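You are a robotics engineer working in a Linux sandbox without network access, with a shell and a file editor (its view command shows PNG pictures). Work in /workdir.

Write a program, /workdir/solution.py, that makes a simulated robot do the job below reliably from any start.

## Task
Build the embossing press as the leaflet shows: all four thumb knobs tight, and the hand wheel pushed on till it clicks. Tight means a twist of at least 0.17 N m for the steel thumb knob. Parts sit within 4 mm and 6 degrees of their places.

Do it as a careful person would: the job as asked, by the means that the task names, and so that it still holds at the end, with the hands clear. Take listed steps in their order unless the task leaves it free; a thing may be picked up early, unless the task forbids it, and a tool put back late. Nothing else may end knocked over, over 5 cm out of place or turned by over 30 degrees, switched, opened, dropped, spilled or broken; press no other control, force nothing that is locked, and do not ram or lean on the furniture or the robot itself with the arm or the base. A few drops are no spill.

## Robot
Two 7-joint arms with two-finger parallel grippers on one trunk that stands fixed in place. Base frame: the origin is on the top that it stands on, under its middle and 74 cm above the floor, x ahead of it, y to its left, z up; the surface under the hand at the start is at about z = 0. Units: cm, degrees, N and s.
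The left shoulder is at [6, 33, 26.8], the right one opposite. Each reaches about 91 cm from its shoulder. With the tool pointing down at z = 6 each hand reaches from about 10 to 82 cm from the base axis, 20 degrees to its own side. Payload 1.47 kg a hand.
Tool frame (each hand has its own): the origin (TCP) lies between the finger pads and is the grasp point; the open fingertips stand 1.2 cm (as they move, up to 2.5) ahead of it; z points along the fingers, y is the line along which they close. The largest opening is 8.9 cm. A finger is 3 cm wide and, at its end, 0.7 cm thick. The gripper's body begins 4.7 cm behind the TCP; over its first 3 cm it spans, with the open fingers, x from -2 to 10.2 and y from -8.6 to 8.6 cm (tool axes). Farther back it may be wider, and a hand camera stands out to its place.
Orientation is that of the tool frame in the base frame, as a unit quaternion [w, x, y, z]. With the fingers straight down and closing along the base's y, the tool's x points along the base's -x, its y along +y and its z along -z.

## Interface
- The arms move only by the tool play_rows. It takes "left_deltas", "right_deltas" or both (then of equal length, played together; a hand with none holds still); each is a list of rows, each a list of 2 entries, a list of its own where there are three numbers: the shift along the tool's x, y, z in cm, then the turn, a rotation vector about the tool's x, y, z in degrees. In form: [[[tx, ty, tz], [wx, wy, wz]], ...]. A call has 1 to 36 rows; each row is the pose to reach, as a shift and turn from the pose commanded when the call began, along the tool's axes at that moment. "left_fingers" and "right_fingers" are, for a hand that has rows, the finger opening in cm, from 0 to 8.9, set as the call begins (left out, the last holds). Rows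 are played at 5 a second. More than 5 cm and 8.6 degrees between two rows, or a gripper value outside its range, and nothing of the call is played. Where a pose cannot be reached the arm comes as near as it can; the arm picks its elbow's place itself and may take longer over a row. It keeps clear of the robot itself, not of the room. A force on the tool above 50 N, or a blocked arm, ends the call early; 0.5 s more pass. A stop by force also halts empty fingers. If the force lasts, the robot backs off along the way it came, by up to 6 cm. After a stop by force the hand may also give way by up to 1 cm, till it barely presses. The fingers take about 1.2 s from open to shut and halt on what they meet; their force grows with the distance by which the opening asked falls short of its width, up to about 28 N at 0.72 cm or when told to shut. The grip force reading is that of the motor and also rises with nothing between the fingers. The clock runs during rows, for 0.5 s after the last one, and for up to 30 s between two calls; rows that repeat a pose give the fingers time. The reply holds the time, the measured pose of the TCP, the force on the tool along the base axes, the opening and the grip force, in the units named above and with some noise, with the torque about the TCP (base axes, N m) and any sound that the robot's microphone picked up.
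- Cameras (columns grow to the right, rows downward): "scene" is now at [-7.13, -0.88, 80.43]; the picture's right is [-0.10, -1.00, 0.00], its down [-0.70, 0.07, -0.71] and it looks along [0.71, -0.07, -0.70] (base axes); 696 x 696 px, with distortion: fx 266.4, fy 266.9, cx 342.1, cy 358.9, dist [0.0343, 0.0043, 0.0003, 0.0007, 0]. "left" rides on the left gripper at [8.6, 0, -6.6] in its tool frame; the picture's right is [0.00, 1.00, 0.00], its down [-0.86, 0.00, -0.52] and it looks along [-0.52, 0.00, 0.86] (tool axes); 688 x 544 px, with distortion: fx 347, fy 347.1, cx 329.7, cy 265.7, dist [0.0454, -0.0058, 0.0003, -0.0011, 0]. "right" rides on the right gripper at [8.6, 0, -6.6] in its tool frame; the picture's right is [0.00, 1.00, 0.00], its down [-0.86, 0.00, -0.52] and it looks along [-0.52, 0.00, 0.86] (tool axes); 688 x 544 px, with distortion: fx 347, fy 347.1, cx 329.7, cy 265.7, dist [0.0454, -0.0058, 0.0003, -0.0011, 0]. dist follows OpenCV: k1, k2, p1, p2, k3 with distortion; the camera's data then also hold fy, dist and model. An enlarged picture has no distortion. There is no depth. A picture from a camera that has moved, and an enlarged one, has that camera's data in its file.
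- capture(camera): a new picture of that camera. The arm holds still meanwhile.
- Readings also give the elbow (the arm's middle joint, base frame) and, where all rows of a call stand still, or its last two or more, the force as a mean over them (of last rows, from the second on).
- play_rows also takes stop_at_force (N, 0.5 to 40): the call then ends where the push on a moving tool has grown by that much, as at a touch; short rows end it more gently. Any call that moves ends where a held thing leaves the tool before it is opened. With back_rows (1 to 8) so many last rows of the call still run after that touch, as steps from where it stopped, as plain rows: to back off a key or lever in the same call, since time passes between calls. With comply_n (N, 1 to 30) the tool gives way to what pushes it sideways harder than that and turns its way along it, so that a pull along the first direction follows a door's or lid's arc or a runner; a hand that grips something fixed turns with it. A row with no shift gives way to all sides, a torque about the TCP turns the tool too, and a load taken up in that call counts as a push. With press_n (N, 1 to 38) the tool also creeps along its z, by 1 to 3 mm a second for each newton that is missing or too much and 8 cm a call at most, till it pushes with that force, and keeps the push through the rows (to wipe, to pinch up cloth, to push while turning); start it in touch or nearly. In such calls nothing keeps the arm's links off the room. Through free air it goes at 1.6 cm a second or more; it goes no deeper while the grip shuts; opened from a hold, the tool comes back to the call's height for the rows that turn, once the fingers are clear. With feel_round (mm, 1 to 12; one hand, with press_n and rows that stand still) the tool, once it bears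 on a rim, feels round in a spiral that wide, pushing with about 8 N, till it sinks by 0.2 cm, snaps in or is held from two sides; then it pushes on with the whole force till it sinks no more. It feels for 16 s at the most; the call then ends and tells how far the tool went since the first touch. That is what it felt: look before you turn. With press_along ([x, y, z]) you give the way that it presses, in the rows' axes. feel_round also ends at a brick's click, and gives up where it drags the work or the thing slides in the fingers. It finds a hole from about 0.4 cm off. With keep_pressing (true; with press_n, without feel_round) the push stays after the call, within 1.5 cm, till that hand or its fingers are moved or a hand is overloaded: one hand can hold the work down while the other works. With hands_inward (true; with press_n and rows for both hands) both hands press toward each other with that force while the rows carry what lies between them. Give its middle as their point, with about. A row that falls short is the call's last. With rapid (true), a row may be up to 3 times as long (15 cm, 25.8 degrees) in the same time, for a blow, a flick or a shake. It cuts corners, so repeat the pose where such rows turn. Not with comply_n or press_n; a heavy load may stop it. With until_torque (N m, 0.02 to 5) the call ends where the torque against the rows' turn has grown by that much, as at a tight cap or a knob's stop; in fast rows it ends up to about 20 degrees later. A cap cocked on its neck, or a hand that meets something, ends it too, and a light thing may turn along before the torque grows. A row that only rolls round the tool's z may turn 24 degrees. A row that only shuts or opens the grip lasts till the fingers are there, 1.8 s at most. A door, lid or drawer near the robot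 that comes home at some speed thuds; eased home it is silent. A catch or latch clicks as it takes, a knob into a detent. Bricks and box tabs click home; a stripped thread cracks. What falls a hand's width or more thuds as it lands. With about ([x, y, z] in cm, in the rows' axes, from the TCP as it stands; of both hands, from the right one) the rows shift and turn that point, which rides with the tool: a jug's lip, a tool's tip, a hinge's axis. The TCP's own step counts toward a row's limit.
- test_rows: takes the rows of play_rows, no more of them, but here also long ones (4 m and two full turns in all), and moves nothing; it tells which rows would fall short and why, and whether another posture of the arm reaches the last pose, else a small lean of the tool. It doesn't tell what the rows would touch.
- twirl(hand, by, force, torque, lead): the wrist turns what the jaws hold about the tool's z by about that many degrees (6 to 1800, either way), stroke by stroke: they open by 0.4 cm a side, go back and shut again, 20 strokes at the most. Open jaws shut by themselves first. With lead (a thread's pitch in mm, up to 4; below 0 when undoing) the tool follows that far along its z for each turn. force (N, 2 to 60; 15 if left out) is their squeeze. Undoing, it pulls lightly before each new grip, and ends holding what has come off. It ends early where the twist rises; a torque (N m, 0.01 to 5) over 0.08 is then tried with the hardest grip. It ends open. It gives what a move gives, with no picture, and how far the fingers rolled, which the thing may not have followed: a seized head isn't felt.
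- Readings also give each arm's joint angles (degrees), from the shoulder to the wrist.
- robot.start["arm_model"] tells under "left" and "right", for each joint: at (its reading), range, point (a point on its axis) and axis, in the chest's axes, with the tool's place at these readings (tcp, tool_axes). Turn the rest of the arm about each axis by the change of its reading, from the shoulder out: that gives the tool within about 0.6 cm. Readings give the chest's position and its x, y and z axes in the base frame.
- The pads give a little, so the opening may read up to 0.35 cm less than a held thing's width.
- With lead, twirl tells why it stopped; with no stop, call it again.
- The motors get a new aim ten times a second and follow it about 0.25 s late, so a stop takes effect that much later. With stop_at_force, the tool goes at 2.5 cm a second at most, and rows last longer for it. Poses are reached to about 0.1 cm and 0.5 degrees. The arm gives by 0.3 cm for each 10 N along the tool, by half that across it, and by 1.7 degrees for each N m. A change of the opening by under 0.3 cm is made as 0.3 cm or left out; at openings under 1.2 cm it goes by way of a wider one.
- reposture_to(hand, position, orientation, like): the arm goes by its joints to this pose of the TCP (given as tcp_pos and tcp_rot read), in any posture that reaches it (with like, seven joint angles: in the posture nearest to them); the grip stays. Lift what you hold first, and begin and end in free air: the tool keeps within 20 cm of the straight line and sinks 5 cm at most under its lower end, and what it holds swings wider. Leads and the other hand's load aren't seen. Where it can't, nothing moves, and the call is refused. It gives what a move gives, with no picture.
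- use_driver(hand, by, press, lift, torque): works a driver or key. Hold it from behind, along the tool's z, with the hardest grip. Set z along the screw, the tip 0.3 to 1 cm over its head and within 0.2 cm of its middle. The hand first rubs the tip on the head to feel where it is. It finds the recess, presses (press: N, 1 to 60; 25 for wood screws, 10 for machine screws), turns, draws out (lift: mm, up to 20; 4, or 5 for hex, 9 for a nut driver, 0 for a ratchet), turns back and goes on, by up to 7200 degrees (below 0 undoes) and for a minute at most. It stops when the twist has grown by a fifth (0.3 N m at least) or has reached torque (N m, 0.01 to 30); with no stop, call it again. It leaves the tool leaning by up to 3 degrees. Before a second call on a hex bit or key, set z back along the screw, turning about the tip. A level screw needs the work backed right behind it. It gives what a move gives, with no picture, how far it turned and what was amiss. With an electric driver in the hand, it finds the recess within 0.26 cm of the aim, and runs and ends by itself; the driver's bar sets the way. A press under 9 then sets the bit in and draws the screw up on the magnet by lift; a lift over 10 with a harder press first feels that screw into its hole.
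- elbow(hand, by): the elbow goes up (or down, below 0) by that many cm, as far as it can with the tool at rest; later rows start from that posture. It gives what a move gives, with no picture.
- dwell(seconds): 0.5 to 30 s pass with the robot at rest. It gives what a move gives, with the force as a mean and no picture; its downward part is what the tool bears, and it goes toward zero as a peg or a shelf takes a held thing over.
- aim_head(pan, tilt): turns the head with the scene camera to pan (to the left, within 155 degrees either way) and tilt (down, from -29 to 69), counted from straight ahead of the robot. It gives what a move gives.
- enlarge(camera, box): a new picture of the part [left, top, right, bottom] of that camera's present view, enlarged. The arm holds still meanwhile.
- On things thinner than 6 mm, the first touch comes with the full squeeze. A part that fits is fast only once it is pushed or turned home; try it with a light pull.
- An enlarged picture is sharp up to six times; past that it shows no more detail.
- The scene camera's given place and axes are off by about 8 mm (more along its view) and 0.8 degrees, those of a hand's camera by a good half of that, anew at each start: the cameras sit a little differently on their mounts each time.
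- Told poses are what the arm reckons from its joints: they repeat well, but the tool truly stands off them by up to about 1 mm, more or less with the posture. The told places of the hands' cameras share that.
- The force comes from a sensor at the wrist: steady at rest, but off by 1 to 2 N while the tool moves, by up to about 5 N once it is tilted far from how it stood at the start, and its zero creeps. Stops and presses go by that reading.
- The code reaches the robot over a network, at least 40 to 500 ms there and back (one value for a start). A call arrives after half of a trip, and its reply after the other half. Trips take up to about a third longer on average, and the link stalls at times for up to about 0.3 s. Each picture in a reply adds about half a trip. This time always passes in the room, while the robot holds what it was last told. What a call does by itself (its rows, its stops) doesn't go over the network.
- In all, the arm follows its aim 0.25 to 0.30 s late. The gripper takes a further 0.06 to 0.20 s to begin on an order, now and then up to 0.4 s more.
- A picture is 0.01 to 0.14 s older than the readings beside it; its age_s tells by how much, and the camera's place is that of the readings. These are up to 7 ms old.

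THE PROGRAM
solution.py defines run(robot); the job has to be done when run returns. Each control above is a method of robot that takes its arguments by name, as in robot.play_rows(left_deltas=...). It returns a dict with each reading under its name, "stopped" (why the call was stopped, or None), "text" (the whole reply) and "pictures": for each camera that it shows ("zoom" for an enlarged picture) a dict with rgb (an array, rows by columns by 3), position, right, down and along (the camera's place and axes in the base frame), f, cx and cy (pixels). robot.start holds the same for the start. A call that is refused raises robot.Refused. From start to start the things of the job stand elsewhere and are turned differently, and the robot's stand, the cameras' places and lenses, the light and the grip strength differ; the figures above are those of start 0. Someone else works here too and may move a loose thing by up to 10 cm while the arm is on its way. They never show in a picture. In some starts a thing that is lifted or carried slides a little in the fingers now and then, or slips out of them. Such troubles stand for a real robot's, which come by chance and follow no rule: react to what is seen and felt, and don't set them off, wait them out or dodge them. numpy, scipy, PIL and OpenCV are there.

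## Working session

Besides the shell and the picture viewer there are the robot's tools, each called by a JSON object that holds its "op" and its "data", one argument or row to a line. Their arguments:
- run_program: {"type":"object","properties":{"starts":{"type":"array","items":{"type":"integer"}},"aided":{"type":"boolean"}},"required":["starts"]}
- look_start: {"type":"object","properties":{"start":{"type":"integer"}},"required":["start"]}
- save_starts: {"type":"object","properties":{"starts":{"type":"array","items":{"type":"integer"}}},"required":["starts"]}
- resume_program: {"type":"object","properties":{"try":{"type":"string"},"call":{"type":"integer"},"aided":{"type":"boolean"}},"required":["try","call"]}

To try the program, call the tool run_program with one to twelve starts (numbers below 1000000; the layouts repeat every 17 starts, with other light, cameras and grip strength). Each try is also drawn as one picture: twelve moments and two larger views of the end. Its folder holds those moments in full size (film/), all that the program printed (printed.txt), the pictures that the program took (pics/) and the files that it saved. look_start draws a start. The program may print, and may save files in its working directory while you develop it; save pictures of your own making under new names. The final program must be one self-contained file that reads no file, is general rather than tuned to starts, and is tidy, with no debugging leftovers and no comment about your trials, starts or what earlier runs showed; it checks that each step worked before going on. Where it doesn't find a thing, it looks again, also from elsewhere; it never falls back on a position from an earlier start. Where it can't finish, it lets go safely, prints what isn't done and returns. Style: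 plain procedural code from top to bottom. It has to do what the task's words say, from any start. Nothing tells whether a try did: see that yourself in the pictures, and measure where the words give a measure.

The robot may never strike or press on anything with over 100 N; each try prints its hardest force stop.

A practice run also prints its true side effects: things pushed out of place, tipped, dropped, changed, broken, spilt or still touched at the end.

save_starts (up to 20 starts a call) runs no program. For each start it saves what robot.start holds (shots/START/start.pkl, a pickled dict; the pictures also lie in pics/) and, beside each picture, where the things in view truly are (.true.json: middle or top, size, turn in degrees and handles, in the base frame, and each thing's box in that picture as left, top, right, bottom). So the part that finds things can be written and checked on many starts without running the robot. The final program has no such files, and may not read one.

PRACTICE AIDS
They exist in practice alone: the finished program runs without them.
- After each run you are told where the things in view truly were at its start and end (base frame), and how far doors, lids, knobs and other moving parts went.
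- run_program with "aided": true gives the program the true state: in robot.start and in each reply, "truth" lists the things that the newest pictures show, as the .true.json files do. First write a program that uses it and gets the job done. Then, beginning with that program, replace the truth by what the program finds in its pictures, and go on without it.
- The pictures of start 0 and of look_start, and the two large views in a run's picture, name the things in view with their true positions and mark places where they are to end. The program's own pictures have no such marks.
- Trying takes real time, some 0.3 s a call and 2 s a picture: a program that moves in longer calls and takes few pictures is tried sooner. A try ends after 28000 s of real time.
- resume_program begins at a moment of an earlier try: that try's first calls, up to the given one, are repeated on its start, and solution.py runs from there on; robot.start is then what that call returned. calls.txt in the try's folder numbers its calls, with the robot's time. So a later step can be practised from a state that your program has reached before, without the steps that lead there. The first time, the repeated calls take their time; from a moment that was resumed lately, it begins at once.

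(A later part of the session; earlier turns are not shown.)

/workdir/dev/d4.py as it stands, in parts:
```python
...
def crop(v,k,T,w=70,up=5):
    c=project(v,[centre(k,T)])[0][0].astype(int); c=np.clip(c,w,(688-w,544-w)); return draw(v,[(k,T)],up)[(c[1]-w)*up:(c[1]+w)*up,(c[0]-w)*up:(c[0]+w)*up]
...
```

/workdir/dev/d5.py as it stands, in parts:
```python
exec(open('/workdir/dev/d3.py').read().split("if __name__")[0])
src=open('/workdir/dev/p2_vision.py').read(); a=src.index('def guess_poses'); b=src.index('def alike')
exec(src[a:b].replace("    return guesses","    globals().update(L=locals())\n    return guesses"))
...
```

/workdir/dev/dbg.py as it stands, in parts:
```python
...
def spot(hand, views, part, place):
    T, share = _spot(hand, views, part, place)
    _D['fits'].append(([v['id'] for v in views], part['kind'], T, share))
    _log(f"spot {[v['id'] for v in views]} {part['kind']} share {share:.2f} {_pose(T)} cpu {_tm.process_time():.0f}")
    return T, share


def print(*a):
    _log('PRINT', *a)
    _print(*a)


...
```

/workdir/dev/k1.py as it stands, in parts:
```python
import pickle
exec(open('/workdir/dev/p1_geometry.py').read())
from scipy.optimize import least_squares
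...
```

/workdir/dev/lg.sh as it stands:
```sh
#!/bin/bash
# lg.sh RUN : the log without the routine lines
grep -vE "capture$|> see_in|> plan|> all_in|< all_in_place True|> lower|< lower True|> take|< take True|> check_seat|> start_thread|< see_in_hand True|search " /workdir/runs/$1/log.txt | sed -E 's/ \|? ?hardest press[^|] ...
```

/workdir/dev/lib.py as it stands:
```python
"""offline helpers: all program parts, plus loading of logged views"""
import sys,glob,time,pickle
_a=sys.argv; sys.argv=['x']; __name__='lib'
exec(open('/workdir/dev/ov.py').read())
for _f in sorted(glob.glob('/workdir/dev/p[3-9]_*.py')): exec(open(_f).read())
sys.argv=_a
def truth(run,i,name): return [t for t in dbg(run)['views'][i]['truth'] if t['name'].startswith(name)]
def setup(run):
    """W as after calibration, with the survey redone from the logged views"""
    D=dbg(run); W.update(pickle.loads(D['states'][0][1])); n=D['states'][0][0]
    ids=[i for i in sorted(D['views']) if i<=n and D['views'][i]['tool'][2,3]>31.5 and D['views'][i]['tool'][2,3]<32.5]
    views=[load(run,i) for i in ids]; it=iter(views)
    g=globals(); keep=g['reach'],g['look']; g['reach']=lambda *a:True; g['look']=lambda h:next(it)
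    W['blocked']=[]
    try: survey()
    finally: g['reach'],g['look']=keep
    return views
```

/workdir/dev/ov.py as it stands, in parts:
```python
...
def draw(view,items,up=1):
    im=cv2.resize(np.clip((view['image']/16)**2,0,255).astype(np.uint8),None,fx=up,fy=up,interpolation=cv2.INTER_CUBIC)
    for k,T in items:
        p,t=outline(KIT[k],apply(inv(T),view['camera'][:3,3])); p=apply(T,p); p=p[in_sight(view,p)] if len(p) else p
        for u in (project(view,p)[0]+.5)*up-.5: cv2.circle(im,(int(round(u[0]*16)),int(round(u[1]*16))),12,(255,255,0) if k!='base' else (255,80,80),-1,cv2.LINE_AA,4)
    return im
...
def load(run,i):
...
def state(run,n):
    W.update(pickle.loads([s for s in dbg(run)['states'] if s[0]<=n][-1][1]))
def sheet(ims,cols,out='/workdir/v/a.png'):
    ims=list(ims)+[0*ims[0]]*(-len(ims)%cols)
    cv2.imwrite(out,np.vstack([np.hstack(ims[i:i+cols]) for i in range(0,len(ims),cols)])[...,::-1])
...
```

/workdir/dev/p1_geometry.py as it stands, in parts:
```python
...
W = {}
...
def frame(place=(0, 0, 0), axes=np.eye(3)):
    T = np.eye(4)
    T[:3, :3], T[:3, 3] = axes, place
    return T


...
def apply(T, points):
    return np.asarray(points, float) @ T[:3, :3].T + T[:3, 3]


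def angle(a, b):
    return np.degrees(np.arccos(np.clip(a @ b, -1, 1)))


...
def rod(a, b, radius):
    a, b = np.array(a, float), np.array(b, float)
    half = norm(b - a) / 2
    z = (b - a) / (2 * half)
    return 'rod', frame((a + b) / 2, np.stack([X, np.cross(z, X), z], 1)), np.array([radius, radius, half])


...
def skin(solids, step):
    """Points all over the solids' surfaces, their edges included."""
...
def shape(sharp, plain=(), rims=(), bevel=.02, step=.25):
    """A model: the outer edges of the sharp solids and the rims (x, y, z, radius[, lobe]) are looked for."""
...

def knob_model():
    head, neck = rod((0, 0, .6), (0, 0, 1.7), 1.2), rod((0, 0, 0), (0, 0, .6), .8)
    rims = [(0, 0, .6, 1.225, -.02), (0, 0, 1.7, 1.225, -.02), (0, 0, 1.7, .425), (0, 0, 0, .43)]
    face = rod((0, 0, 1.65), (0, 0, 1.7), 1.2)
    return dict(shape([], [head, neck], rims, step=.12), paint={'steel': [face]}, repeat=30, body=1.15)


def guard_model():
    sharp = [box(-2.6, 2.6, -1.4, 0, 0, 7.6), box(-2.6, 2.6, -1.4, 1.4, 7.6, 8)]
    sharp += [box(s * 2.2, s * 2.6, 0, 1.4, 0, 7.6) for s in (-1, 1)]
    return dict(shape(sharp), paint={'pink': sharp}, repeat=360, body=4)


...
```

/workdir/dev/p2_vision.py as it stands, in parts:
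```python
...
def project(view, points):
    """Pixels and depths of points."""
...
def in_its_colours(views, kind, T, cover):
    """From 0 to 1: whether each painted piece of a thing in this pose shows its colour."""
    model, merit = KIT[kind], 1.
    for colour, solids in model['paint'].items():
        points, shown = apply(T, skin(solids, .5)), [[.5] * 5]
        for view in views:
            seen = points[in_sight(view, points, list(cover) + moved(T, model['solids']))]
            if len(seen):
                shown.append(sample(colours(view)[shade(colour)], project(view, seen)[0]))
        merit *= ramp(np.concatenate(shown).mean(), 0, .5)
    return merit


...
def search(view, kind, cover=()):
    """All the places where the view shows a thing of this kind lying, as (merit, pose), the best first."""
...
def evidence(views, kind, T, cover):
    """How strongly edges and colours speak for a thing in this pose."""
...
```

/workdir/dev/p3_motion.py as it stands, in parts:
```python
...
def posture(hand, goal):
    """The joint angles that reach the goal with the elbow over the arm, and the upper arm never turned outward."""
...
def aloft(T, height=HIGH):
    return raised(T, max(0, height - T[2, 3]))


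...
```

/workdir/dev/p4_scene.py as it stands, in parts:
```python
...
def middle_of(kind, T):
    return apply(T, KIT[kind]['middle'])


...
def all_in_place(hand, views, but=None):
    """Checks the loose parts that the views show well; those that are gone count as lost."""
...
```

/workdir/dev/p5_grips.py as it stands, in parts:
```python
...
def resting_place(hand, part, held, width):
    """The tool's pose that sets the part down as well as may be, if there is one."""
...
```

```bash
cd /workdir/runs; for r in 015_start17 015_start29 017_start22; do echo == $r; grep -B1 -E "leant" $r/log.txt | grep "#" | sed -E 's/ like=(\[[^]]*\])/ L\1/; s/ orientation=\[[^]]*\]//; s/ F\[.* j\[/ j[/; s/\[ +/[/g; s/ +/ /g; s/\| ?(stopped|: the arm).*//; s/hardest press[^|]*//' | cut -c1-260 | head -8; done
python3 - <<'E'
import re,glob,numpy as np
rows=[]
for f in sorted(glob.glob('/workdir/runs/01[5-8]*/log.txt')):
    for l in open(f):
        m=re.search(r'#(\d+) t\d+ ([lr]) .* j\[([^]]*)\] el\[([^]]*)\]',l)
        if m: rows.append((f[14:25],int(m[1]),m[2],np.array(m[3].split(),float),np.array(m[4].split(),float),'leant' in l))
for h in 'lr':
    R=[r for r in rows if r[2]==h and not r[5]]
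    print(h,'highest j2 without contact'); seen=set()
    for r in sorted(R,key=lambda r:-r[3][1]):
        k=(r[0],int(r[3][0]/10))
        if k not in seen and len(seen)<14: seen.add(k); print('  ',r[0],r[1],r[3],r[4])
    print(h,'lowest elbow x without contact'); seen=set()
    for r in sorted(R,key=lambda r:r[4][0]):
        k=(r[0],int(r[3][0]/10))
        if k not in seen and len(seen)<8: seen.add(k); print('  ',r[0],r[1],r[3],r[4])
E
```

```text
== 015_start17
 #342 t830 l force=4 deltas=8 -> [44.11 -4.64 14.66] rel[-0.1 0. 105.1] j[28 18 18 109 -7 54 154] el[17. 25. 53.] e[0.03 -0.09 0.02] 
 #343 t835 l n=4 n=2 about=[-0.04, -0.04, 3.04] deltas=24 -> [44.11 -4.59 14.38] rel[-0.9 0.2 142.4] j[-12 35 66 108 -37 61 -148] el[25. 32. 50.] e[0.02 -0.02 -0.26] | the left upper arm leant on something, up to 6 N
== 015_start29
 #426 t1209 l deltas=4 fingers=7.06 -> [41.41 25.41 7.74] rel[-76.8 -54.6 -54.2] j[3 43 -31 127 74 113 -154] el[29. 34. 45.] e[0.07 -0.17 -0.04]
 #427 t1211 l deltas=6 -> [41.42 30.77 7.85] rel[-76.8 -54.6 -54.2] j[-3 46 -32 122 69 117 -154] el[30. 37. 44.] e[0.11 -1.81 0.02] | the left upper arm leant on something, up to 4 N
== 017_start22
 #235 r capture
 #236 t496 r reposture_to position=[54.64, -37.95, 21.0] L[8.0, 4.8, -14.19, 114.47, 1.35, 60.88, -66.81] -> [54.62 -38. 20.98] rel[-0. -0.2 60.1] j[-1 4 -5 115 1 61 -66] el[14. -34. 56.] the right upper arm leant on something, up to 8 N
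l highest j2 without contact
   018_start52 91 [ 43.  66.  -7.  21. -14. 116. -53.] [28. 14. 34.]
   018_start52 299 [ 18.  57.   2.  58. -20. 110. -24.] [32. 24. 38.]
   018_start52 300 [ 20.  53.   0.  45. -22. 126. -30.] [31. 24. 40.]
   018_start63 290 [   9.   49.  -31.   96.   77.   91. -145.] [31. 32. 43.]
   018_start60 537 [  8.  48. -43.  95.  24.  69. -36.] [31. 33. 44.]
   015_start29 418 [   0.   47.  -34.  122.   70.  119. -154.] [30. 36. 44.]
   018_start63 293 [  10.   45.  -32.   97.   75.   92. -143.] [30. 32. 44.]
   017_start22 376 [  15.   42.   49.   87.  -33.   67. -104.] [26. 23. 46.]
   018_start55 228 [39. 41.  0. 83.  0. 56. 39.] [24. 18. 45.]
   018_start63 337 [-133.   40.  104.  155.   -7.    2. -105.] [-3. 50. 50.]
   015_start17 436 [   4.   39.  -22.  132.   78.  106. -152.] [28. 34. 47.]
   017_start30 464 [   2.   39.  -22.  131.   78.  106. -141.] [28. 34. 47.]
   016_start35 112 [ 32.  38.   2.  92.  -2.  51. -56.] [25. 21. 47.]
   016_start38 114 [ 31.  38.   2.  92.  -2.  51. -55.] [25. 21. 47.]
l lowest elbow x without contact
   016_start43 371 [ 13. -51.   1. 165.  -5.  48.  17.] [-13.  37.  49.]
   018_start51 85 [ 38. -56.   1. 167. -12.  56.  45.] [-11.  46.  48.]
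   016_start46 281 [ 31. -45.   0. 162. -12.  48.  38.] [-9. 42. 51.]
   017_start46 334 [  8. -41.  -5. 160.  -6.  42.   7.] [-9. 36. 52.]
   016_start43 440 [  7. -39. -11. 159.  -9.  41.   4.] [-8. 36. 53.]
   016_start46 78 [ 20. -39.   1. 159.  -8.  43.  26.] [-8. 38. 53.]
   018_start60 360 [ 10. -39.   0. 160.  -4.  42.  13.] [-8. 36. 53.]
   018_start63 55 [  7. -39. -15. 158. -11.  42.   1.] [-8. 36. 53.]
r highest j2 without contact
   016_start43 155 [ 40.  59.   0.  55.   0.  66. 129.] [ 27. -15.  38.]
   018_start60 50 [ 41.  49.  -6.  60. -27. 110.  36.] [ 26. -17.  42.]
   015_start29 33 [ 57.  46.   2.  40.  -7. 103.  57.] [ 19. -12.  43.]
   018_start66 246 [ 15.  45.   2.  51.   7. 112. 108.] [ 30. -26.  44.]
   015_start29 26 [44. 44.  0. 58. 11. 90. 44.] [ 23. -16.  44.]
   016_start46 33 [ 57.  44.   1.  43.  -6. 102.  57.] [ 19. -13.  44.]
   018_start60 32 [ 56.  44.   2.  42.  -7. 102.  57.] [ 19. -13.  44.]
   018_start63 31 [ 57.  44.   0.  44.  -5. 101.  56.] [ 19. -13.  44.]
   015_start26 32 [ 56.  43.   1.  45.  -6. 101.  56.] [ 19. -13.  45.]
   016_start46 141 [ 37.  43.  -2.  83.   2.  54. 132.] [ 25. -19.  45.]
   017_start26 31 [ 57.  43.   0.  45.  -6. 101.  56.] [ 19. -13.  45.]
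   017_start46 33 [ 57.  43.   0.  45.  -6. 100.  57.] [ 19. -13.  45.]
   015_start26 26 [43. 42.  2. 61. 10. 89. 43.] [ 23. -17.  45.]
   015_start26 135 [ 37.  42.  -1.  84.   0.  54. 126.] [ 25. -19.  45.]
r lowest elbow x without contact
   016_start38 213 [ 25. -51.   1. 165.  -9.  50.  30.] [-12. -41.  49.]
   018_start51 187 [ 33. -50.   1. 164. -12.  51.  39.] [-10. -43.  50.]
   018_start66 187 [ 45. -47.   2. 162. -15.  53.  54.] [ -7. -46.  51.]
   016_start38 364 [  8. -35.  -2. 157.  -5.  40.   9.] [ -6. -35.  54.]
   016_start35 196 [  7. -32. -12. 147.  -7.  65.  90.] [ -5. -35.  54.]
   016_start36 201 [ 40. -38.   1. 158. -16.  48.  50.] [ -5. -42.  53.]
   016_start38 235 [ 11. -32.   1. 155.  -5.  39.  15.] [ -5. -35.  54.]
   017_start22 196 [  7. -31. -12. 146.  -7.  64.  90.] [ -5. -35.  55.]
```

```bash
cd /workdir; ls shots | head -20 | tr '\n' ' '; ls shots/9 shots/9/pics 2>/dev/null; python3 - <<'E'
import json,pickle,numpy as np
from PIL import Image
j=json.load(open('/workdir/shots/9/pics/000_scene.true.json')); print([t['name'] for t in (j if isinstance(j,list) else j.get('things',[]))])
s=pickle.load(open('/workdir/shots/9/start.pkl','rb')); print(s['arm_model']['left'])
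ims=[Image.open(f'/workdir/shots/{k}/pics/000_scene.png').crop((100,330,600,640)) for k in (9,0,1,12)]
o=Image.new('RGB',(1000,620)); [o.paste(im,(i%2*500,i//2*310)) for i,im in enumerate(ims)]; o.resize((1500,930),Image.LANCZOS).save('/workdir/v/a.png')
E
```

```text
0 1 10 11 12 13 14 15 16 2 3 4 5 6 7 8 9 shots/9:
pics
start.pkl

shots/9/pics:
000_left.json
000_left.png
000_left.true.json
000_right.json
000_right.png
000_right.true.json
000_scene.json
000_scene.png
000_scene.true.json
['lower bearing block', 'tall bearing block', 'pressure block', 'feed table', 'lower bearing block', 'tall bearing block', 'pressure block', 'feed table', 'steel roller', 'rubber roller', 'press bridge', 'gear guard', 'steel thumb knob', 'steel thumb knob', 'steel thumb knob', 'steel thumb knob']
{'at': [-1.95, -16.7, -13.57, 117.65, -3.94, 78.49, 165.85], 'range': [[-175.0, 175.0], [-116.0, 118.0], [-175.0, 175.0], [-3.0, 181.0], [-175.0, 175.0], [-95.0, 178.0], [-175.0, 175.0]], 'point': [[6.0, 33.0, 0.0], [6.0, 33.0, 0.0], [-2.41, 32.71, 28.07], [2.43, 34.11, 29.53], [36.33, 43.23, 30.36], [36.33, 43.23, 30.36], [43.72, 45.1, 20.68]], 'axis': [[0.0, 0.0, -1.0], [-0.034, 0.9994, 0.0], [0.2872, 0.0098, -0.9578], [-0.2577, 0.9639, -0.0674], [-0.9505, -0.2403, 0.1971], [-0.2451, 0.9695, -0.0001], [-0.0025, -0.0005, 1.0]], 'slides': [False, False, False, False, False, False, False], 'tcp': [43.76, 45.11, 5.7], 'tool_axes': [[-1.0, -0.0007, -0.0025], [-0.0007, 1.0, 0.0005], [0.0025, 0.0005, -1.0]]}
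```

View /workdir/v/a.png

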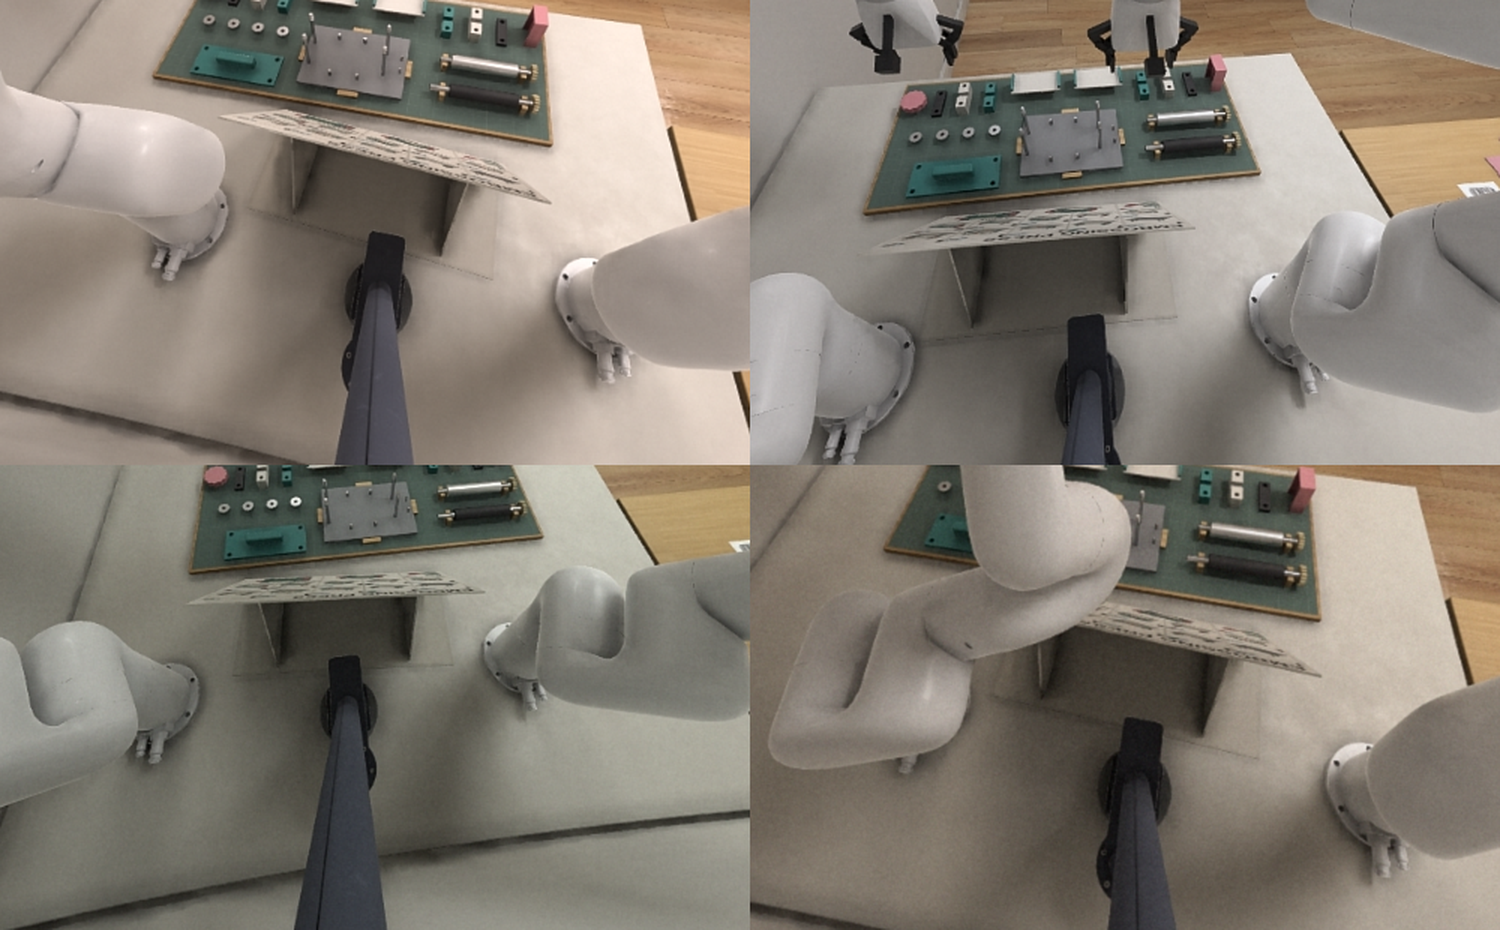

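```bash
cd /workdir; python3 - <<'E'
import json,numpy as np,cv2
np.set_printoptions(precision=1,suppress=True)
for k,(ox,oy),pts in ((0,(750,0),[(872,250),(1195,228),(945,212),(1163,202)]),(9,(0,0),[(221,117),(550,203),(275,110),(492,160)]),(1,(0,465),[(188,603),(484,592),(236,573),(445,570)]),(12,(750,465),[(1321,675),(1262,630)])):
    j=json.load(open(f'shots/{k}/pics/000_scene.json'))
    K=np.array([[j['f'],0,j['cx']],[0,j.get('fy',j['f']),j['cy']],[0,0,1]]); R=np.array([j['right'],j['down'],j['along']]).T; o=np.array(j['position'])
    p=np.array([[(x-ox)/1.5+100,(y-oy)/1.5+330] for x,y in pts],float)
    q=cv2.undistortPoints(p[:,None],K,np.array(j['dist']))[:,0]; rays=np.c_[q,np.ones(len(q))]@R.T
    n=len(pts)//2
    print(k,'bottom',[o+r*(0-o[2])/r[2] for r in rays[n:]],'top',[[o+r*(h-o[2])/r[2] for r in rays[:n]] for h in (22,27)])
E
```

```text
0 bottom [array([29.8, 29.1,  0. ]), array([ 27.4, -14.5,  -0. ])] top [[array([15.7, 29.5, 22. ]), array([ 13.9, -14.5,  22. ])], [array([13.7, 26.9, 27. ]), array([ 12.1, -13.4,  27. ])]]
9 bottom [array([28.4, 26.2,  0. ]), array([ 25.8, -16.8,   0. ])] top [[array([15.8, 26.6, 22. ]), array([ 12. , -18.9,  22. ])], [array([13.7, 24.4, 27. ]), array([ 10.3, -17.1,  27. ])]]
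1 bottom [array([31.2, 23.5,  0. ]), array([ 26.6, -23.4,   0. ])] top [[array([15.9, 23.6, 22. ]), array([ 12.5, -22.3,  22. ])], [array([13.8, 21.4, 27. ]), array([ 10.7, -20.4,  27. ])]]
12 bottom [array([ 27.6, -17.5,   0. ])] top [[array([ 13.5, -18.9,  22. ])], [array([ 11.5, -17.1,  27. ])]]
```

```bash
cd /workdir/runs; python3 - <<'E'
import re,glob,numpy as np
d=[];ey={}
for f in sorted(glob.glob('/workdir/runs/01[5-8]*/log.txt')):
    st=int(f.split('start')[1].split('/')[0])%17; off=-10 if st in (1,4,5,8,10,14,15) else 10 if st in (9,12) else 0
    for l in open(f):
        m=re.search(r'#(\d+) t\d+ ([lr]) .* j\[([^]]*)\] el\[([^]]*)\]',l)
        if not m: continue
        j=np.array(m[3].split(),float); el=np.array(m[4].split(),float)
        k=re.search(r'like=\[([^]]*)\]',l)
        if k and 'leant' not in l:
            L=np.array(k[1].split(','),float); d.append((j[0]-L[0],L[0],f[14:25],m[1],L.round(),j))
        if m[2]=='l' and 'leant' not in l: ey.setdefault(off,[]).append((el[1],f[14:25],m[1],el))
e=np.array([x[0] for x in d]); print(len(e),np.percentile(e,[0,1,5,50,95,99,100]))
for x in sorted(d,key=lambda x:x[0])[:5]+sorted(d,key=lambda x:-x[0])[:3]: print(x[2:])
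for off in ey: print(off,[(x[1],x[2],x[3]) for x in sorted(ey[off],key=lambda x:-x[0])[:5]])
E
cd /workdir/dev; grep -E "spot" ../runs/018_start66/log.txt | head -4 | cut -c1-150;  grep -E "spot" ../runs/018_start63/log.txt | head -3 | cut -c1-150;  grep -E "spot" ../runs/018_start51/log.txt | head -3 | cut -c1-150
```

```text
2384 [-14.4  -10.    -7.    -1.     3.     5.09   9.21]
('016_start46', '22', array([ 43.,   3.,  -0., 120.,  21.,  44.,  30.]), array([ 29.,   3.,  14., 120.,  20.,  44.,  31.]))
('017_start26', '21', array([ 43.,   3.,   0., 120.,  21.,  45.,  29.]), array([ 29.,   3.,  14., 120.,  20.,  45.,  30.]))
('015_start26', '22', array([ 43.,   3.,   0., 120.,  21.,  45.,  29.]), array([ 29.,   3.,  14., 120.,  20.,  45.,  30.]))
('017_start46', '22', array([ 43.,   3.,   0., 120.,  21.,  44.,  30.]), array([ 30.,   3.,  13., 120.,  20.,  45.,  31.]))
('018_start52', '253', array([  8.,   0., -17., 123.,  40.,  55., -73.]), array([ -5.,   0.,  -3., 124.,  40.,  55., -73.]))
('016_start35', '285', array([ 32.,  -0.,   0., 119.,   0.,  62.,  46.]), array([ 41.,   0.,  -9., 119.,   0.,  62.,  46.]))
('018_start51', '273', array([ 29.,  -0.,   0., 126., -14.,  40.,  39.]), array([ 38.,   0.,  -9., 125., -14.,  40.,  39.]))
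('015_start26', '65', array([  8.,   4.,  -5., 113.,   0.,  63.,   3.]), array([ 15.,   4., -12., 113.,   1.,  63.,   2.]))
0 [('018_start51', '66', array([-10.,  46.,  48.])), ('018_start51', '85', array([-11.,  46.,  48.])), ('016_start34', '76', array([-1., 39., 55.])), ('016_start34', '77', array([-1., 39., 55.])), ('016_start34', '280', array([-1., 39., 55.]))]
-10 [('018_start52', '133', array([-2., 43., 53.])), ('018_start55', '401', array([-6., 43., 52.])), ('018_start55', '402', array([-5., 43., 52.])), ('018_start66', '76', array([-7., 43., 52.])), ('018_start66', '86', array([-2., 43., 53.]))]
10 [('018_start63', '334', array([ 3., 52., 50.])), ('018_start63', '335', array([ 4., 52., 50.])), ('018_start63', '336', array([ 4., 52., 50.])), ('018_start63', '337', array([-3., 50., 50.])), ('018_start63', '128', array([-5., 45., 51.]))]
  spot [57, 59, 61, 63, 65] thumb knob share 0.46 [33.66  0.24  9.12] r[103.45  89.88  51.16] cpu 45
  spot [67, 69, 71, 73, 75] thumb knob share 0.44 [27.8  -5.51  0.89] r[ 49.04 -68.85 -72.16] cpu 65
  spot [77, 79, 81, 83, 85] thumb knob share 0.59 [25.28  9.84  1.29] r[-91.91  80.34 -57.74] cpu 85
  spot [87, 89, 91, 93, 95] thumb knob share 0.54 [31.73 -2.09 11.73] r[-49.61 -61.55  73.12] cpu 107
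  spot [57, 59, 61, 63, 65] thumb knob share 0.47 [30.31 22.26  0.43] r[ 27.66 -48.94 -57.64] cpu 49
  spot [68, 70, 72, 74] thumb knob share 0.46 [29.27 12.38  1.81] r[ 45.26 -49.3  -81.96] cpu 67
  spot [77, 79, 81, 83, 85] thumb knob share 0.40 [20.81 10.89  8.76] r[97.63 82.69 55.9 ] cpu 89
  spot [57, 59, 61, 63, 65] thumb knob share 0.57 [32.88 18.47  5.35] r[ 37.68 -50.87 -69.43] cpu 45
  spot [67, 69, 71, 73, 75] thumb knob share 0.41 [29.37 18.18  1.4 ] r[ 46.32 -59.02 -69.71] cpu 65
  spot [78, 80, 82, 84] thumb knob share 0.46 [30.51 19.    2.65] r[ 49.7  -42.72 -89.85] cpu 84
```

```bash
cd /workdir/dev; cat > k5.py <<'E'
exec(open('/workdir/dev/lib.py').read())
ims=[]
for run,ids,c in (('018_start66',[57,59,61,63,65],(46.1,13.6,2.7)),('018_start63',[57,59,61,63,65],(44.1,43.2,2.7)),('018_start51',[57,59,61,63,65],(45.7,21.2,2.6))):
    state(run,56); W['mat']={}
    for i in ids:
        v=load(run,i); t=min(truth(run,i,'steel thumb'),key=lambda t:norm(np.array(t['centre'])-c))
        u=project(v,[t['centre']])[0][0].astype(int); im=np.pad(draw(v,[]),((100,100),(100,100),(0,0)))[u[1]+30:u[1]+170,u[0]+30:u[0]+170]
        ims.append(cv2.resize(im,None,fx=2,fy=2,interpolation=cv2.INTER_CUBIC))
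    print(t)
sheet(ims,5)
E
python3 k5.py
```

```text
{'name': 'steel thumb knob', 'centre': [46.1, 13.6, 2.7], 'size': [2.5, 2.5, 1.7], 'yaw': -143.0, 'tilt': 90, 'foot_top_z': [1.0, 4.3]}
{'name': 'steel thumb knob', 'centre': [44.2, 43.2, 2.7], 'size': [2.5, 2.5, 1.7], 'yaw': 171.0, 'tilt': 90, 'foot_top_z': [1.0, 4.3]}
{'name': 'steel thumb knob', 'centre': [45.7, 21.2, 2.6], 'size': [2.5, 2.5, 1.7], 'yaw': 72.0, 'tilt': 55, 'foot_top_z': [0.8, 4.4]}
```

View /workdir/v/a.png

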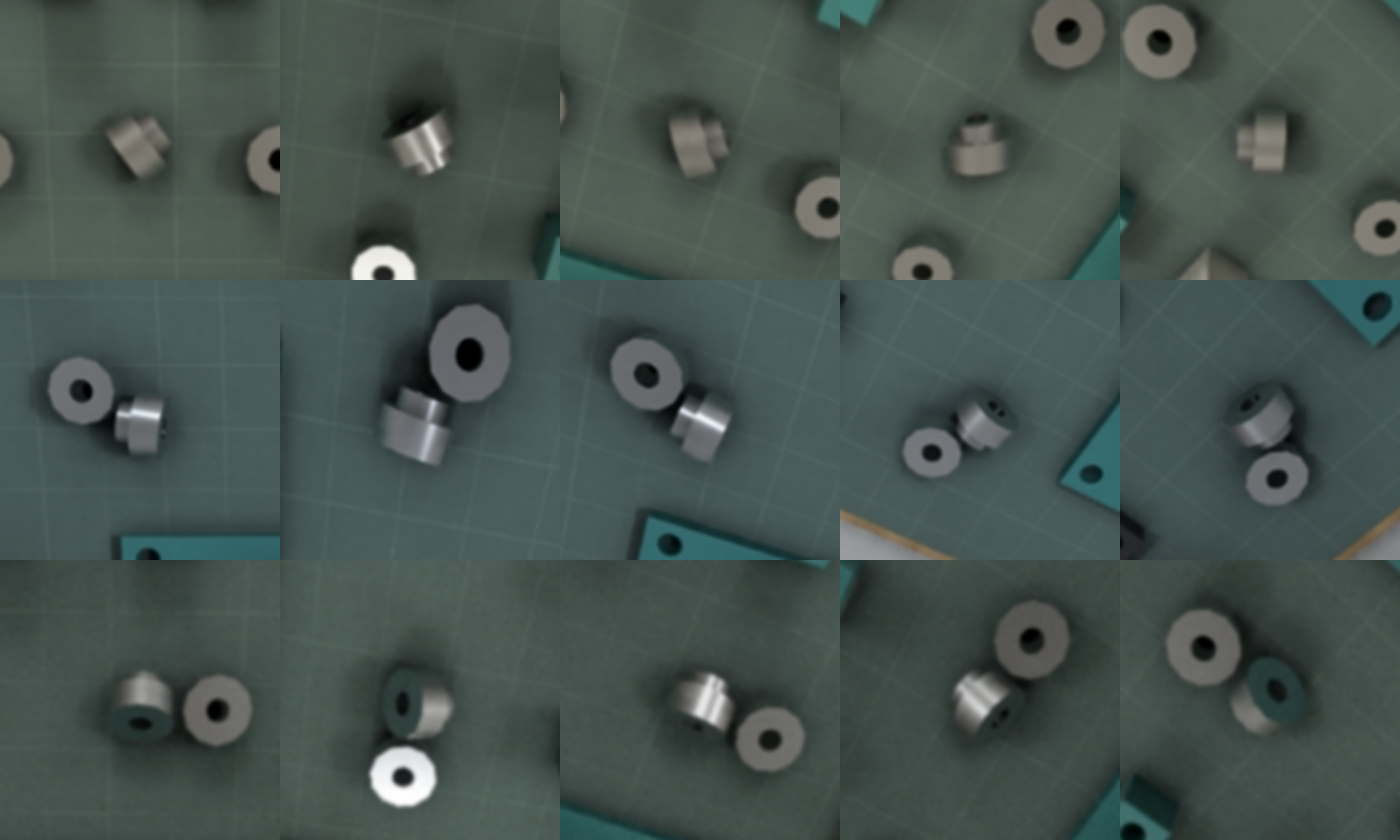

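```bash
cd /workdir/dev; python3 - <<'E'
s=open('p1_geometry.py').read()
old=s[s.index("def knob_model("):s.index("def guard_model(")]
new='''def knob_model():
    head, neck = rod((0, 0, .6), (0, 0, 1.7), 1.22), rod((0, 0, 0), (0, 0, .6), .8)
    rims = [(0, 0, .6, 1.225, -.02), (0, 0, 1.7, 1.225, -.02), (0, 0, 1.7, .425), (0, 0, 0, .43)]
    model, face = shape([neck], [head], rims, step=.12), rod((0, 0, 1.65), (0, 0, 1.7), 1.2)
    return dict(model, rods=[head, neck], paint={'steel': [face]}, repeat=30, body=1.15)


'''
s=s.replace(old,new); open('p1_geometry.py','w').write(s)
s=open('p2_vision.py').read()
s=s.replace("""        points, shown = apply(T, skin(solids, .5)), [[.5] * 5]
""","""        points, shown = apply(T, skin(model['solids'] if colour == 'steel' else solids, .5)), [[.5] * 5]
""")
open('p2_vision.py','w').write(s)
E
cat > k6.py <<'E'
exec(open('/workdir/dev/lib.py').read())
import re
_loc=locate
def locate(views,kind,guesses,cover):
    T,s=_loc(views,kind,guesses,cover)
    print(f'     n{len(guesses)} share {s:.2f} ev {evidence(views,kind,T,cover):.0f} col {in_its_colours(views,kind,T,cover):.2f} mid {middle_of(kind,T)} tilt {angle(T[:3,2],Z):.0f}')
    return T,s
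for run in sys.argv[2:]:
    lines=open(f'/workdir/runs/{run}/log.txt').read().split('\n'); n=None
    for l in lines:
        m=re.search(r'> find (.*) STATE (\d+)',l)
        if m: kind,n=m[1],int(m[2])
        m=re.search(r'spot \[([^]]*)\] (.*) share (\S+)',l)
        if m and n and sys.argv[1] in kind:
            W.clear(); state(run,n); ids=[int(x) for x in m[1].split(',')]; views=[load(run,i) for i in ids]; hand=views[0]['hand']
            part=next(p for p in W['parts'] if p['lost']); place=middle_of(kind,part['pose'])[:2]
            all_in_place(hand,views)
            print(run,n,kind,'was',m[3],[(t['centre'],t['tilt']) for t in truth(run,ids[-1],'steel thumb') if t['tilt'] or norm(np.array(t['centre'][:2])-place)<3])
            T,s=spot(hand,views,part,place); print('   ->',round(s,2),flush=True); n=None
E
(python3 k6.py knob 018_start66 018_start63 018_start51 018_start52 > /tmp/a.txt 2>&1 & python3 k6.py knob 018_start55 018_start60 017_start46 > /tmp/b.txt 2>&1; wait); cat /tmp/a.txt /tmp/b.txt | cut -c1-200 | head -70
```

```text
018_start66 54 thumb knob was 0.46 [([46.1, 13.6, 2.7], 90)]
     n5 share 0.00 ev -48 col 1.00 mid [ 43.97 -15.08  11.64] tilt 98
     n16 share 0.59 ev 153 col 1.00 mid [35.6  -0.02  9.97] tilt 45
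     n16 share 0.43 ev 64 col 1.00 mid [30.42 -2.27  2.68] tilt 45
   -> 0.49
018_start63 53 thumb knob was 0.47 [([45.5, 34.1, 2.4], 0), ([44.2, 43.2, 2.7], 90)]
     n5 share 0.00 ev 10 col 1.00 mid [43.9   4.98 11.59] tilt 85
     n16 share 0.54 ev 140 col 1.00 mid [30.46 22.36  2.12] tilt 47
     n16 share 0.56 ev 138 col 1.00 mid [29.36 22.    0.92] tilt 46
   -> 0.46
018_start51 54 thumb knob was 0.57 [([45.7, 21.2, 2.6], 55)]
     n5 share 0.00 ev -7 col 1.00 mid [44.01 -7.01 10.77] tilt 85
     n16 share 0.49 ev 141 col 1.00 mid [30.49 17.35  3.7 ] tilt 47
     n16 share 0.55 ev 204 col 1.00 mid [29.93 18.61  3.05] tilt 48
   -> 0.45
018_start52 121 thumb knob was 0.49 [([44.8, 12.0, 2.6], 55)]
     n5 share 0.00 ev -14 col 1.00 mid [ 44.22 -15.74  11.35] tilt 87
     n16 share 0.48 ev 142 col 1.00 mid [29.96 12.03  2.54] tilt 46
     n16 share 0.51 ev 179 col 1.00 mid [29.21 11.22  1.26] tilt 131
   -> 0.41
018_start52 167 thumb knob was 0.73 [([47.5, 14.8, 2.4], 0)]
     n5 share 0.86 ev 511 col 1.00 mid [47.5  14.86  2.46] tilt 2
   -> 0.76
018_start55 267 thumb knob was 0.64 [([46.0, 17.4, 2.6], 55)]
     n5 share 0.00 ev -4 col 1.00 mid [ 44.15 -14.7   11.75] tilt 95
     n16 share 0.74 ev 458 col 1.00 mid [46.02 17.36  2.69] tilt 55
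     n16 share 0.46 ev 96 col 1.00 mid [30.59  1.97  3.27] tilt 61
   -> 0.64
018_start55 293 thumb knob was 0.72 [([47.6, 18.5, 2.4], 0)]
     n5 share 0.00 ev -6 col 1.00 mid [ 44.58 -14.96  11.85] tilt 30
     n16 share 0.84 ev 492 col 1.00 mid [47.61 18.53  2.48] tilt 2
   -> 0.74
018_start60 359 thumb knob was 0.57 [([42.3, 28.2, 2.6], 55)]
     n5 share 0.00 ev -50 col 0.80 mid [44.25  5.53 11.49] tilt 17
     n16 share 0.52 ev 168 col 1.00 mid [30.23 18.48  2.58] tilt 117
     n16 share 0.60 ev 201 col 1.00 mid [29.72 21.21  0.78] tilt 54
   -> 0.5
018_start60 403 thumb knob was 0.67 [([47.7, 26.7, 2.4], 0)]
     n5 share 0.75 ev 411 col 1.00 mid [47.79 26.65  2.46] tilt 3
     n16 share 0.80 ev 443 col 1.00 mid [47.84 26.58  2.49] tilt 1
   -> 0.7
017_start46 309 thumb knob was 0.80 [([38.9, 5.4, 11.5], 0)]
     n5 share 0.89 ev 453 col 1.00 mid [38.82  5.38 11.68] tilt 1
   -> 0.79
017_start46 333 thumb knob was 0.80 [([44.5, 30.6, 2.4], 180)]
     n4 share 0.00 ev -18 col 0.51 mid [38.53 20.88 11.25] tilt 13
     n16 share 0.87 ev 658 col 1.00 mid [44.44 30.64  2.36] tilt 179
   -> 0.77
017_start46 359 thumb knob was 0.78 [([47.6, 30.9, 2.4], 180)]
     n4 share 0.89 ev 666 col 1.00 mid [47.6  30.97  2.41] tilt 179
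   -> 0.79
017_start46 386 thumb knob was 0.80 [([47.5, 30.9, 2.4], 180)]
     n4 share 0.88 ev 649 col 1.00 mid [47.49 31.03  2.38] tilt 179
   -> 0.78
017_start46 413 thumb knob was 0.80 [([47.5, 30.9, 2.4], 180)]
     n4 share 0.89 ev 657 col 1.00 mid [47.5  30.99  2.36] tilt 179
   -> 0.79
017_start46 440 thumb knob was 0.77 [([47.5, 30.9, 2.4], 180)]
     n4 share 0.88 ev 646 col 1.00 mid [47.5  30.97  2.42] tilt 179
   -> 0.78
017_start46 467 thumb knob was 0.79 [([47.6, 30.9, 2.4], 180)]
     n4 share 0.88 ev 648 col 1.00 mid [47.52 31.01  2.37] tilt 180
   -> 0.78
017_start46 494 thumb knob was 0.79 [([47.6, 30.9, 2.4], 180)]
     n4 share 0.87 ev 637 col 1.00 mid [47.53 31.02  2.39] tilt 180
   -> 0.77
017_start46 521 thumb knob was 0.79 [([47.6, 30.9, 2.4], 180)]
     n4 share 0.89 ev 668 col 1.00 mid [47.59 31.    2.37] tilt 180
   -> 0.79
017_start46 548 thumb knob was 0.80 [([47.5, 31.0, 2.4], 180)]
```

```bash
cd /workdir/dev; f(){ sed -E 's/ M\[[^]]*\]//; s/ el\[[^]]*\]//' | cut -c1-250; }; ./lg.sh 018_start60 | grep -A9 "plan feed table mount=False" | head -22 | f; echo; ./lg.sh 018_start66 | grep -B8 "not taken hand" | f; echo;  ./lg.sh 018_start55 | grep -A9 "plan tall block mount=False" | head -21 | f; echo; ./lg.sh 018_start52 | grep -B5 -m1 "REFUSED" | f
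```

```text
< plan feed table mount=False left w0.4 wide 1.8 tilt 45 held [-0.02 3.3 3.76] r[69.57 68.84 -68.84] cpu 125
 REFUSED reposture_to a move was refused: it found no way there; nothing moved
< take False lost False seat None
> find feed table STATE 277
 #278 t664 l reposture_to -> [45.71 15.04 21.] rel[0.2 -17.9 -0.1] F[-0.8 1.1 -0.1] w8.88 j[25 -16 3 141 -12 39 36]
 #280 t667 l reposture_to -> [51.81 15.05 21.] rel[-0.3 0. 100.] F[0. 1.1 0.2] w8.88 j[20 5 1 114 0 61 121]
 #282 t670 l reposture_to -> [51.78 15.02 20.99] rel[-0.1 -0.1 20.] F[-0.2 1. 0.1] w8.88 j[17 5 5 114 0 61 42]
 #284 t674 l reposture_to -> [51.79 15.02 20.98] rel[-0.1 -0.2 -60.] F[-0.1 1. 0.1] w8.88 j[14 5 8 114 -1 61 -38]
 #286 t677 l reposture_to -> [51.81 15.03 20.96] rel[-0.3 -0.1 -140.3] F[-0.1 1.2 0.1] w8.88 j[19 5 2 114 0 61 -119]
 spot [279, 281, 283, 285, 287] feed table share 0.88 [53.74 14.96 2.33] r[-68.37 1.05 164.86] cpu 128
--
< plan feed table mount=False left w0.4 wide 1.8 tilt 45 held [0. -3.3 3.76] r[-69.31 -69.24 -69.24] cpu 141
 REFUSED reposture_to a move was refused: it found no way there; nothing moved
< take False lost False seat None
> find feed table STATE 287
 #288 t698 l reposture_to -> [45.78 15. 20.97] rel[-0.1 -17.9 0.2] F[-0.9 1.2 0.4] w8.88 j[25 -15 2 142 -12 38 36]
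 #290 t701 l reposture_to -> [51.8 14.99 21.02] rel[0.3 -0. 100.2] F[-0.4 0.9 0.1] w8.88 j[18 5 4 114 0 61 122]
 #292 t704 l reposture_to -> [51.78 14.99 21.02] rel[0.1 -0.2 19.7] F[-0.3 1.1 -0.1] w8.88 j[14 5 7 114 -1 61 42]
 #294 t707 l reposture_to -> [51.76 15. 21.05] rel[0.1 -0. -60.] F[-0.4 0.8 0.1] w8.88 j[20 5 2 114 0 61 -38]
 #296 t710 l reposture_to -> [51.76 14.99 21.] rel[0.3 -0. -139.9] F[-0.4 1.1 0.1] w8.88 j[16 5 5 114 -1 61 -118]
 spot [289, 291, 293, 295, 297] feed table share 0.88 [53.73 14.97 2.35] r[-68.41 1.4 164.91] cpu 144
--

 #298 t851 r reposture_to -> [50.93 -39.23 31.95] rel[-0. -9.9 -0.2] F[-0.1 -0.2 -0.2] w6.12 j[6 -13 -13 118 -2 65 -6]
 #299 t854 l reposture_to -> [55.02 27.72 22.01] rel[-0.1 0. -74.9] F[0.1 0.9 -0.8] w3.16 j[10 5 -4 112 0 63 -69]
 #300 t856 l fingers=7.56 deltas=5 -> [54.99 27.8 11.46] rel[-0.1 0.1 -74.9] F[0.5 0.9 -0.5] w7.51 j[9 13 -3 121 1 47 -70] e[-0.01 0.04 -0.01]
 fit [301] hand wheel share 0.94 [55.01 27.72 1.5] r[0.01 0. 15.18] moved [0.01 -0.04 -0.] [0. 0. -0.05] 
 #302 t858 l deltas=2 -> [54.94 27.69 9.46] rel[-0.1 0.1 -74.9] F[0.5 0.8 -1.] w7.51 j[9 15 -3 122 1 44 -70] e[-0.07 -0.02 -0.01]
 #303 t860 l force=5 deltas=11 -> [55.07 27.75 6.08] rel[-0.2 0.2 -74.9] F[0.2 0.8 0.1] w7.57 j[9 19 -3 123 2 39 -70] e[0.06 0.04 1.11] | stopped in row 10 (left hand): FORCE
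 #304 t862 l deltas=5 -> [54.97 27.77 11.47] rel[-0. -0.1 -74.9] F[0.3 1. -0.6] w7.51 j[9 13 -3 121 1 46 -69] e[-0.04 0.06 0.]
< take False lost False seat None
PRINT TEST not taken hand wheel

< plan tall block mount=False right w7.2 wide 8.6 tilt 40 held [0.7 -0. 2.59] r[-97.63 -97.63 45.36] cpu 39
 #65 t139 r reposture_to -> [55.54 -37.29 21.98] rel[31.2 -31. 85.5] F[-0.3 -0.2 -0.6] w8.9 j[6 17 -31 103 44 85 -128] 
 #66 t140 r fingers=8.6 deltas=5 -> [55.51 -37.33 9.07] rel[31.2 -31. 85.5] F[0.1 -0.2 -0.8] w8.61 j[3 29 -26 109 52 74 -140] e[-0.02 -0. -0.05]
 fit [67] tall block share 0.76 [55.56 -31.04 2.61] r[89.84 -0.38 -0.52] moved [-0.02 -0.08 0.] [-0. 0. 0.03] err[-0.05 -0.04 0.01] tilt 90
 #68 t142 r deltas=2 -> [55.52 -36.14 7.56] rel[31.4 -31.4 85.5] F[0. -0.4 -0.2] w8.61 j[5 30 -27 110 54 72 -142] e[-0. -0.01 -0.03]
 #69 t143 r force=5 deltas=11 -> [55.57 -35.45 6.76] rel[31. -31.3 85.4] F[-0.2 -0.3 0.8] w8.61 j[5 31 -26 111 55 71 -142] e[0.02 -2.21 2.62] | stopped in row 5 (right hand): FORCE
 #70 t145 r deltas=4 -> [55.53 -37.46 9.15] rel[31.4 -31.5 85.4] F[0.3 0. -0.6] w8.61 j[3 29 -27 109 52 74 -141] e[0.02 -0.05 0.03]
< take False lost False seat None
> find tall block STATE 70
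 #71 t147 r deltas=5 -> [55.43 -37.46 22.08] rel[31.3 -31.5 85.3] F[0.2 0.2 -0.2] w8.61 j[3 17 -29 104 44 84 -129] e[-0.09 -0.04 0.1]
--
< plan tall block mount=False right w7.2 wide 8.6 tilt 40 held [0.21 0. 2.27] r[-97.17 -97.17 45.86] cpu 44
 #82 t168 r reposture_to -> [55.53 -36.73 21.99] rel[31.3 -31.1 85.3] F[0.2 -0.1 -0.7] w8.61 j[6 17 -31 104 44 84 -128] 
 #83 t169 r fingers=8.6 deltas=5 -> [55.56 -36.72 9.23] rel[31.3 -31.1 85.4] F[0.1 -0.4 0.1] w8.61 j[3 28 -26 109 52 73 -140] e[0. 0.02 -0.]
 fit [84] tall block share 0.88 [55.56 -31.07 2.65] r[90.52 -0.25 -0.74] moved [-0.02 -0.14 0.] [-0.01 0. -0.02] err[-0.06 -0.07 0.04] tilt 90
 #85 t171 r deltas=2 -> [55.51 -35.55 7.67] rel[31.3 -31.1 85.4] F[0.1 -0.2 -0.3] w8.61 j[4 29 -25 111 53 71 -140] e[-0.03 0.04 -0.03]
 #86 t172 r force=5 deltas=11 -> [55.59 -34.81 6.77] rel[31. -30.9 85.4] F[-0.5 0.2 1.] w8.61 j[4 30 -24 111 54 69 -141] e[0.04 -2.11 2.51] | stopped in row 5 (right hand): FORCE
 #87 t174 r deltas=4 -> [55.55 -36.85 9.22] rel[31.3 -31.1 85.4] F[0.2 0. -0.6] w8.61 j[3 28 -25 109 51 73 -140] e[0.02 0.02 -0.02]
< take False lost False seat None
> find tall block STATE 87
 #88 t175 r deltas=5 -> [55.56 -36.86 21.98] rel[31.4 -31.4 85.1] F[0.1 -0.4 -0.8] w8.61 j[3 17 -27 104 44 84 -128] e[0.02 0.01 -0.03]

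> set_down hand wheel
 #260 t648 l force=12 deltas=5 -> [56.56 26.8 8.32] rel[-25. -22.7 -40.1] F[0. 0.5 -1.3] w5.48 j[-3 16 1 126 54 39 -88] e[0. 0.05 -0.02]
 #261 t654 l force=12 deltas=5 -> [56.52 26.78 22.09] rel[-25. -22.7 -40.1] F[0.3 0.5 -1.2] w5.48 j[-3 2 -1 122 41 53 -70] e[-0.04 0.02 0.05]
 fit [262] hand wheel share 0.81 [55.27 27.03 19.15] r[39.11 20. 66.49] moved [0.03 0.03 -0.01] [-0.01 0.04 0.07] 
 fit [262] hand wheel share 0.90 [55.24 27.07 19.13] r[41.55 20.85 66.04] moved [-0. 0.07 -0.03] [1.38 2.04 -0.1] 
 REFUSED reposture_to a move was refused: it found no way there; nothing moved
```

```bash
cd /workdir/dev; grep -i -m3 "refus" ../runs/018_start60/calls.txt | cut -c1-400; sed -n 276,280p ../runs/018_start60/calls.txt | cut -c1-300; cat > g5.py <<'E'
exec(open('/workdir/dev/lib.py').read())
state('018_start60',277); p=[p for p in W['parts'] if p['lost']][0]; T=p['pose']@inv(p['held'])@frame(-6.5*Z)
print(aloft(T).round(2),posture('left',aloft(T)))
state('018_start52',272); p=[p for p in W['parts'] if p['lost']][0]; p['lost']=False
g=resting_place('left',p,p['held'],p['width']); print(aloft(g).round(2),posture('left',aloft(g)))
E
python3 g5.py; python3 ov.py 018_start66 2 raw 301 306 2>&1 | tail -1; grep -E "^ *#(30[4-9]|31[0-2]) " ../runs/018_start66/log.txt | cut -c1-120
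```

```text
276 631.0 s reposture_to
277 631.3 s capture
278 664.1 s reposture_to
279 664.4 s capture
280 667.3 s reposture_to
[[ 0.04  0.71 -0.71 58.66]
 [ 1.   -0.03  0.03 14.79]
 [ 0.   -0.71 -0.71 22.  ]
 [ 0.    0.    0.    1.  ]] [ 13.84  64.09   0.    22.77  12.59 132.61 107.63]
[[ 0.    1.   -0.01 51.52]
 [ 0.62  0.    0.78 26.16]
 [ 0.78 -0.01 -0.62 22.  ]
 [ 0.    0.    0.    1.  ]] [ 29.77  16.42   0.   106.26 -42.47  89.99 132.79]
KeyError: 306
  #304 t862 l  deltas=5 -> [54.97 27.77 11.47] rel[ -0.   -0.1 -74.9] F[ 0.3  1.  -0.6] M[-0.14  0.06  0.  ] w7.51 g0.2 
  #305 t864 l  deltas=5 -> [54.96 27.68 21.98] rel[ -0.   -0.1 -74.9] F[ 0.1  1.  -0.7] M[-0.14  0.02  0.  ] w7.51 g0.2 
  #306 t867 l reposture_to position=[49.01, 27.71, 21.0] like=[8.0, -17.02, -0.23, 143.61, -4.23, 35.63, 10.84] orientat
  #307 t868 l  deltas=4 fingers=8.9 -> [48.97 27.66 21.01] rel[ -0.  -17.9   0.1] F[ 0.4  0.9 -1.1] M[-0.12  0.   -0.04]
  #308 l capture
  #309 t872 l reposture_to position=[55.01, 27.71, 21.0] like=[8.0, 5.4, -1.94, 113.57, 0.21, 61.02, 105.99] orientation
  #310 l capture
  #311 t874 l reposture_to position=[55.01, 27.71, 21.0] like=[8.0, 5.41, -1.93, 113.55, 0.21, 61.03, 26.0] orientation=
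  #312 l capture
```

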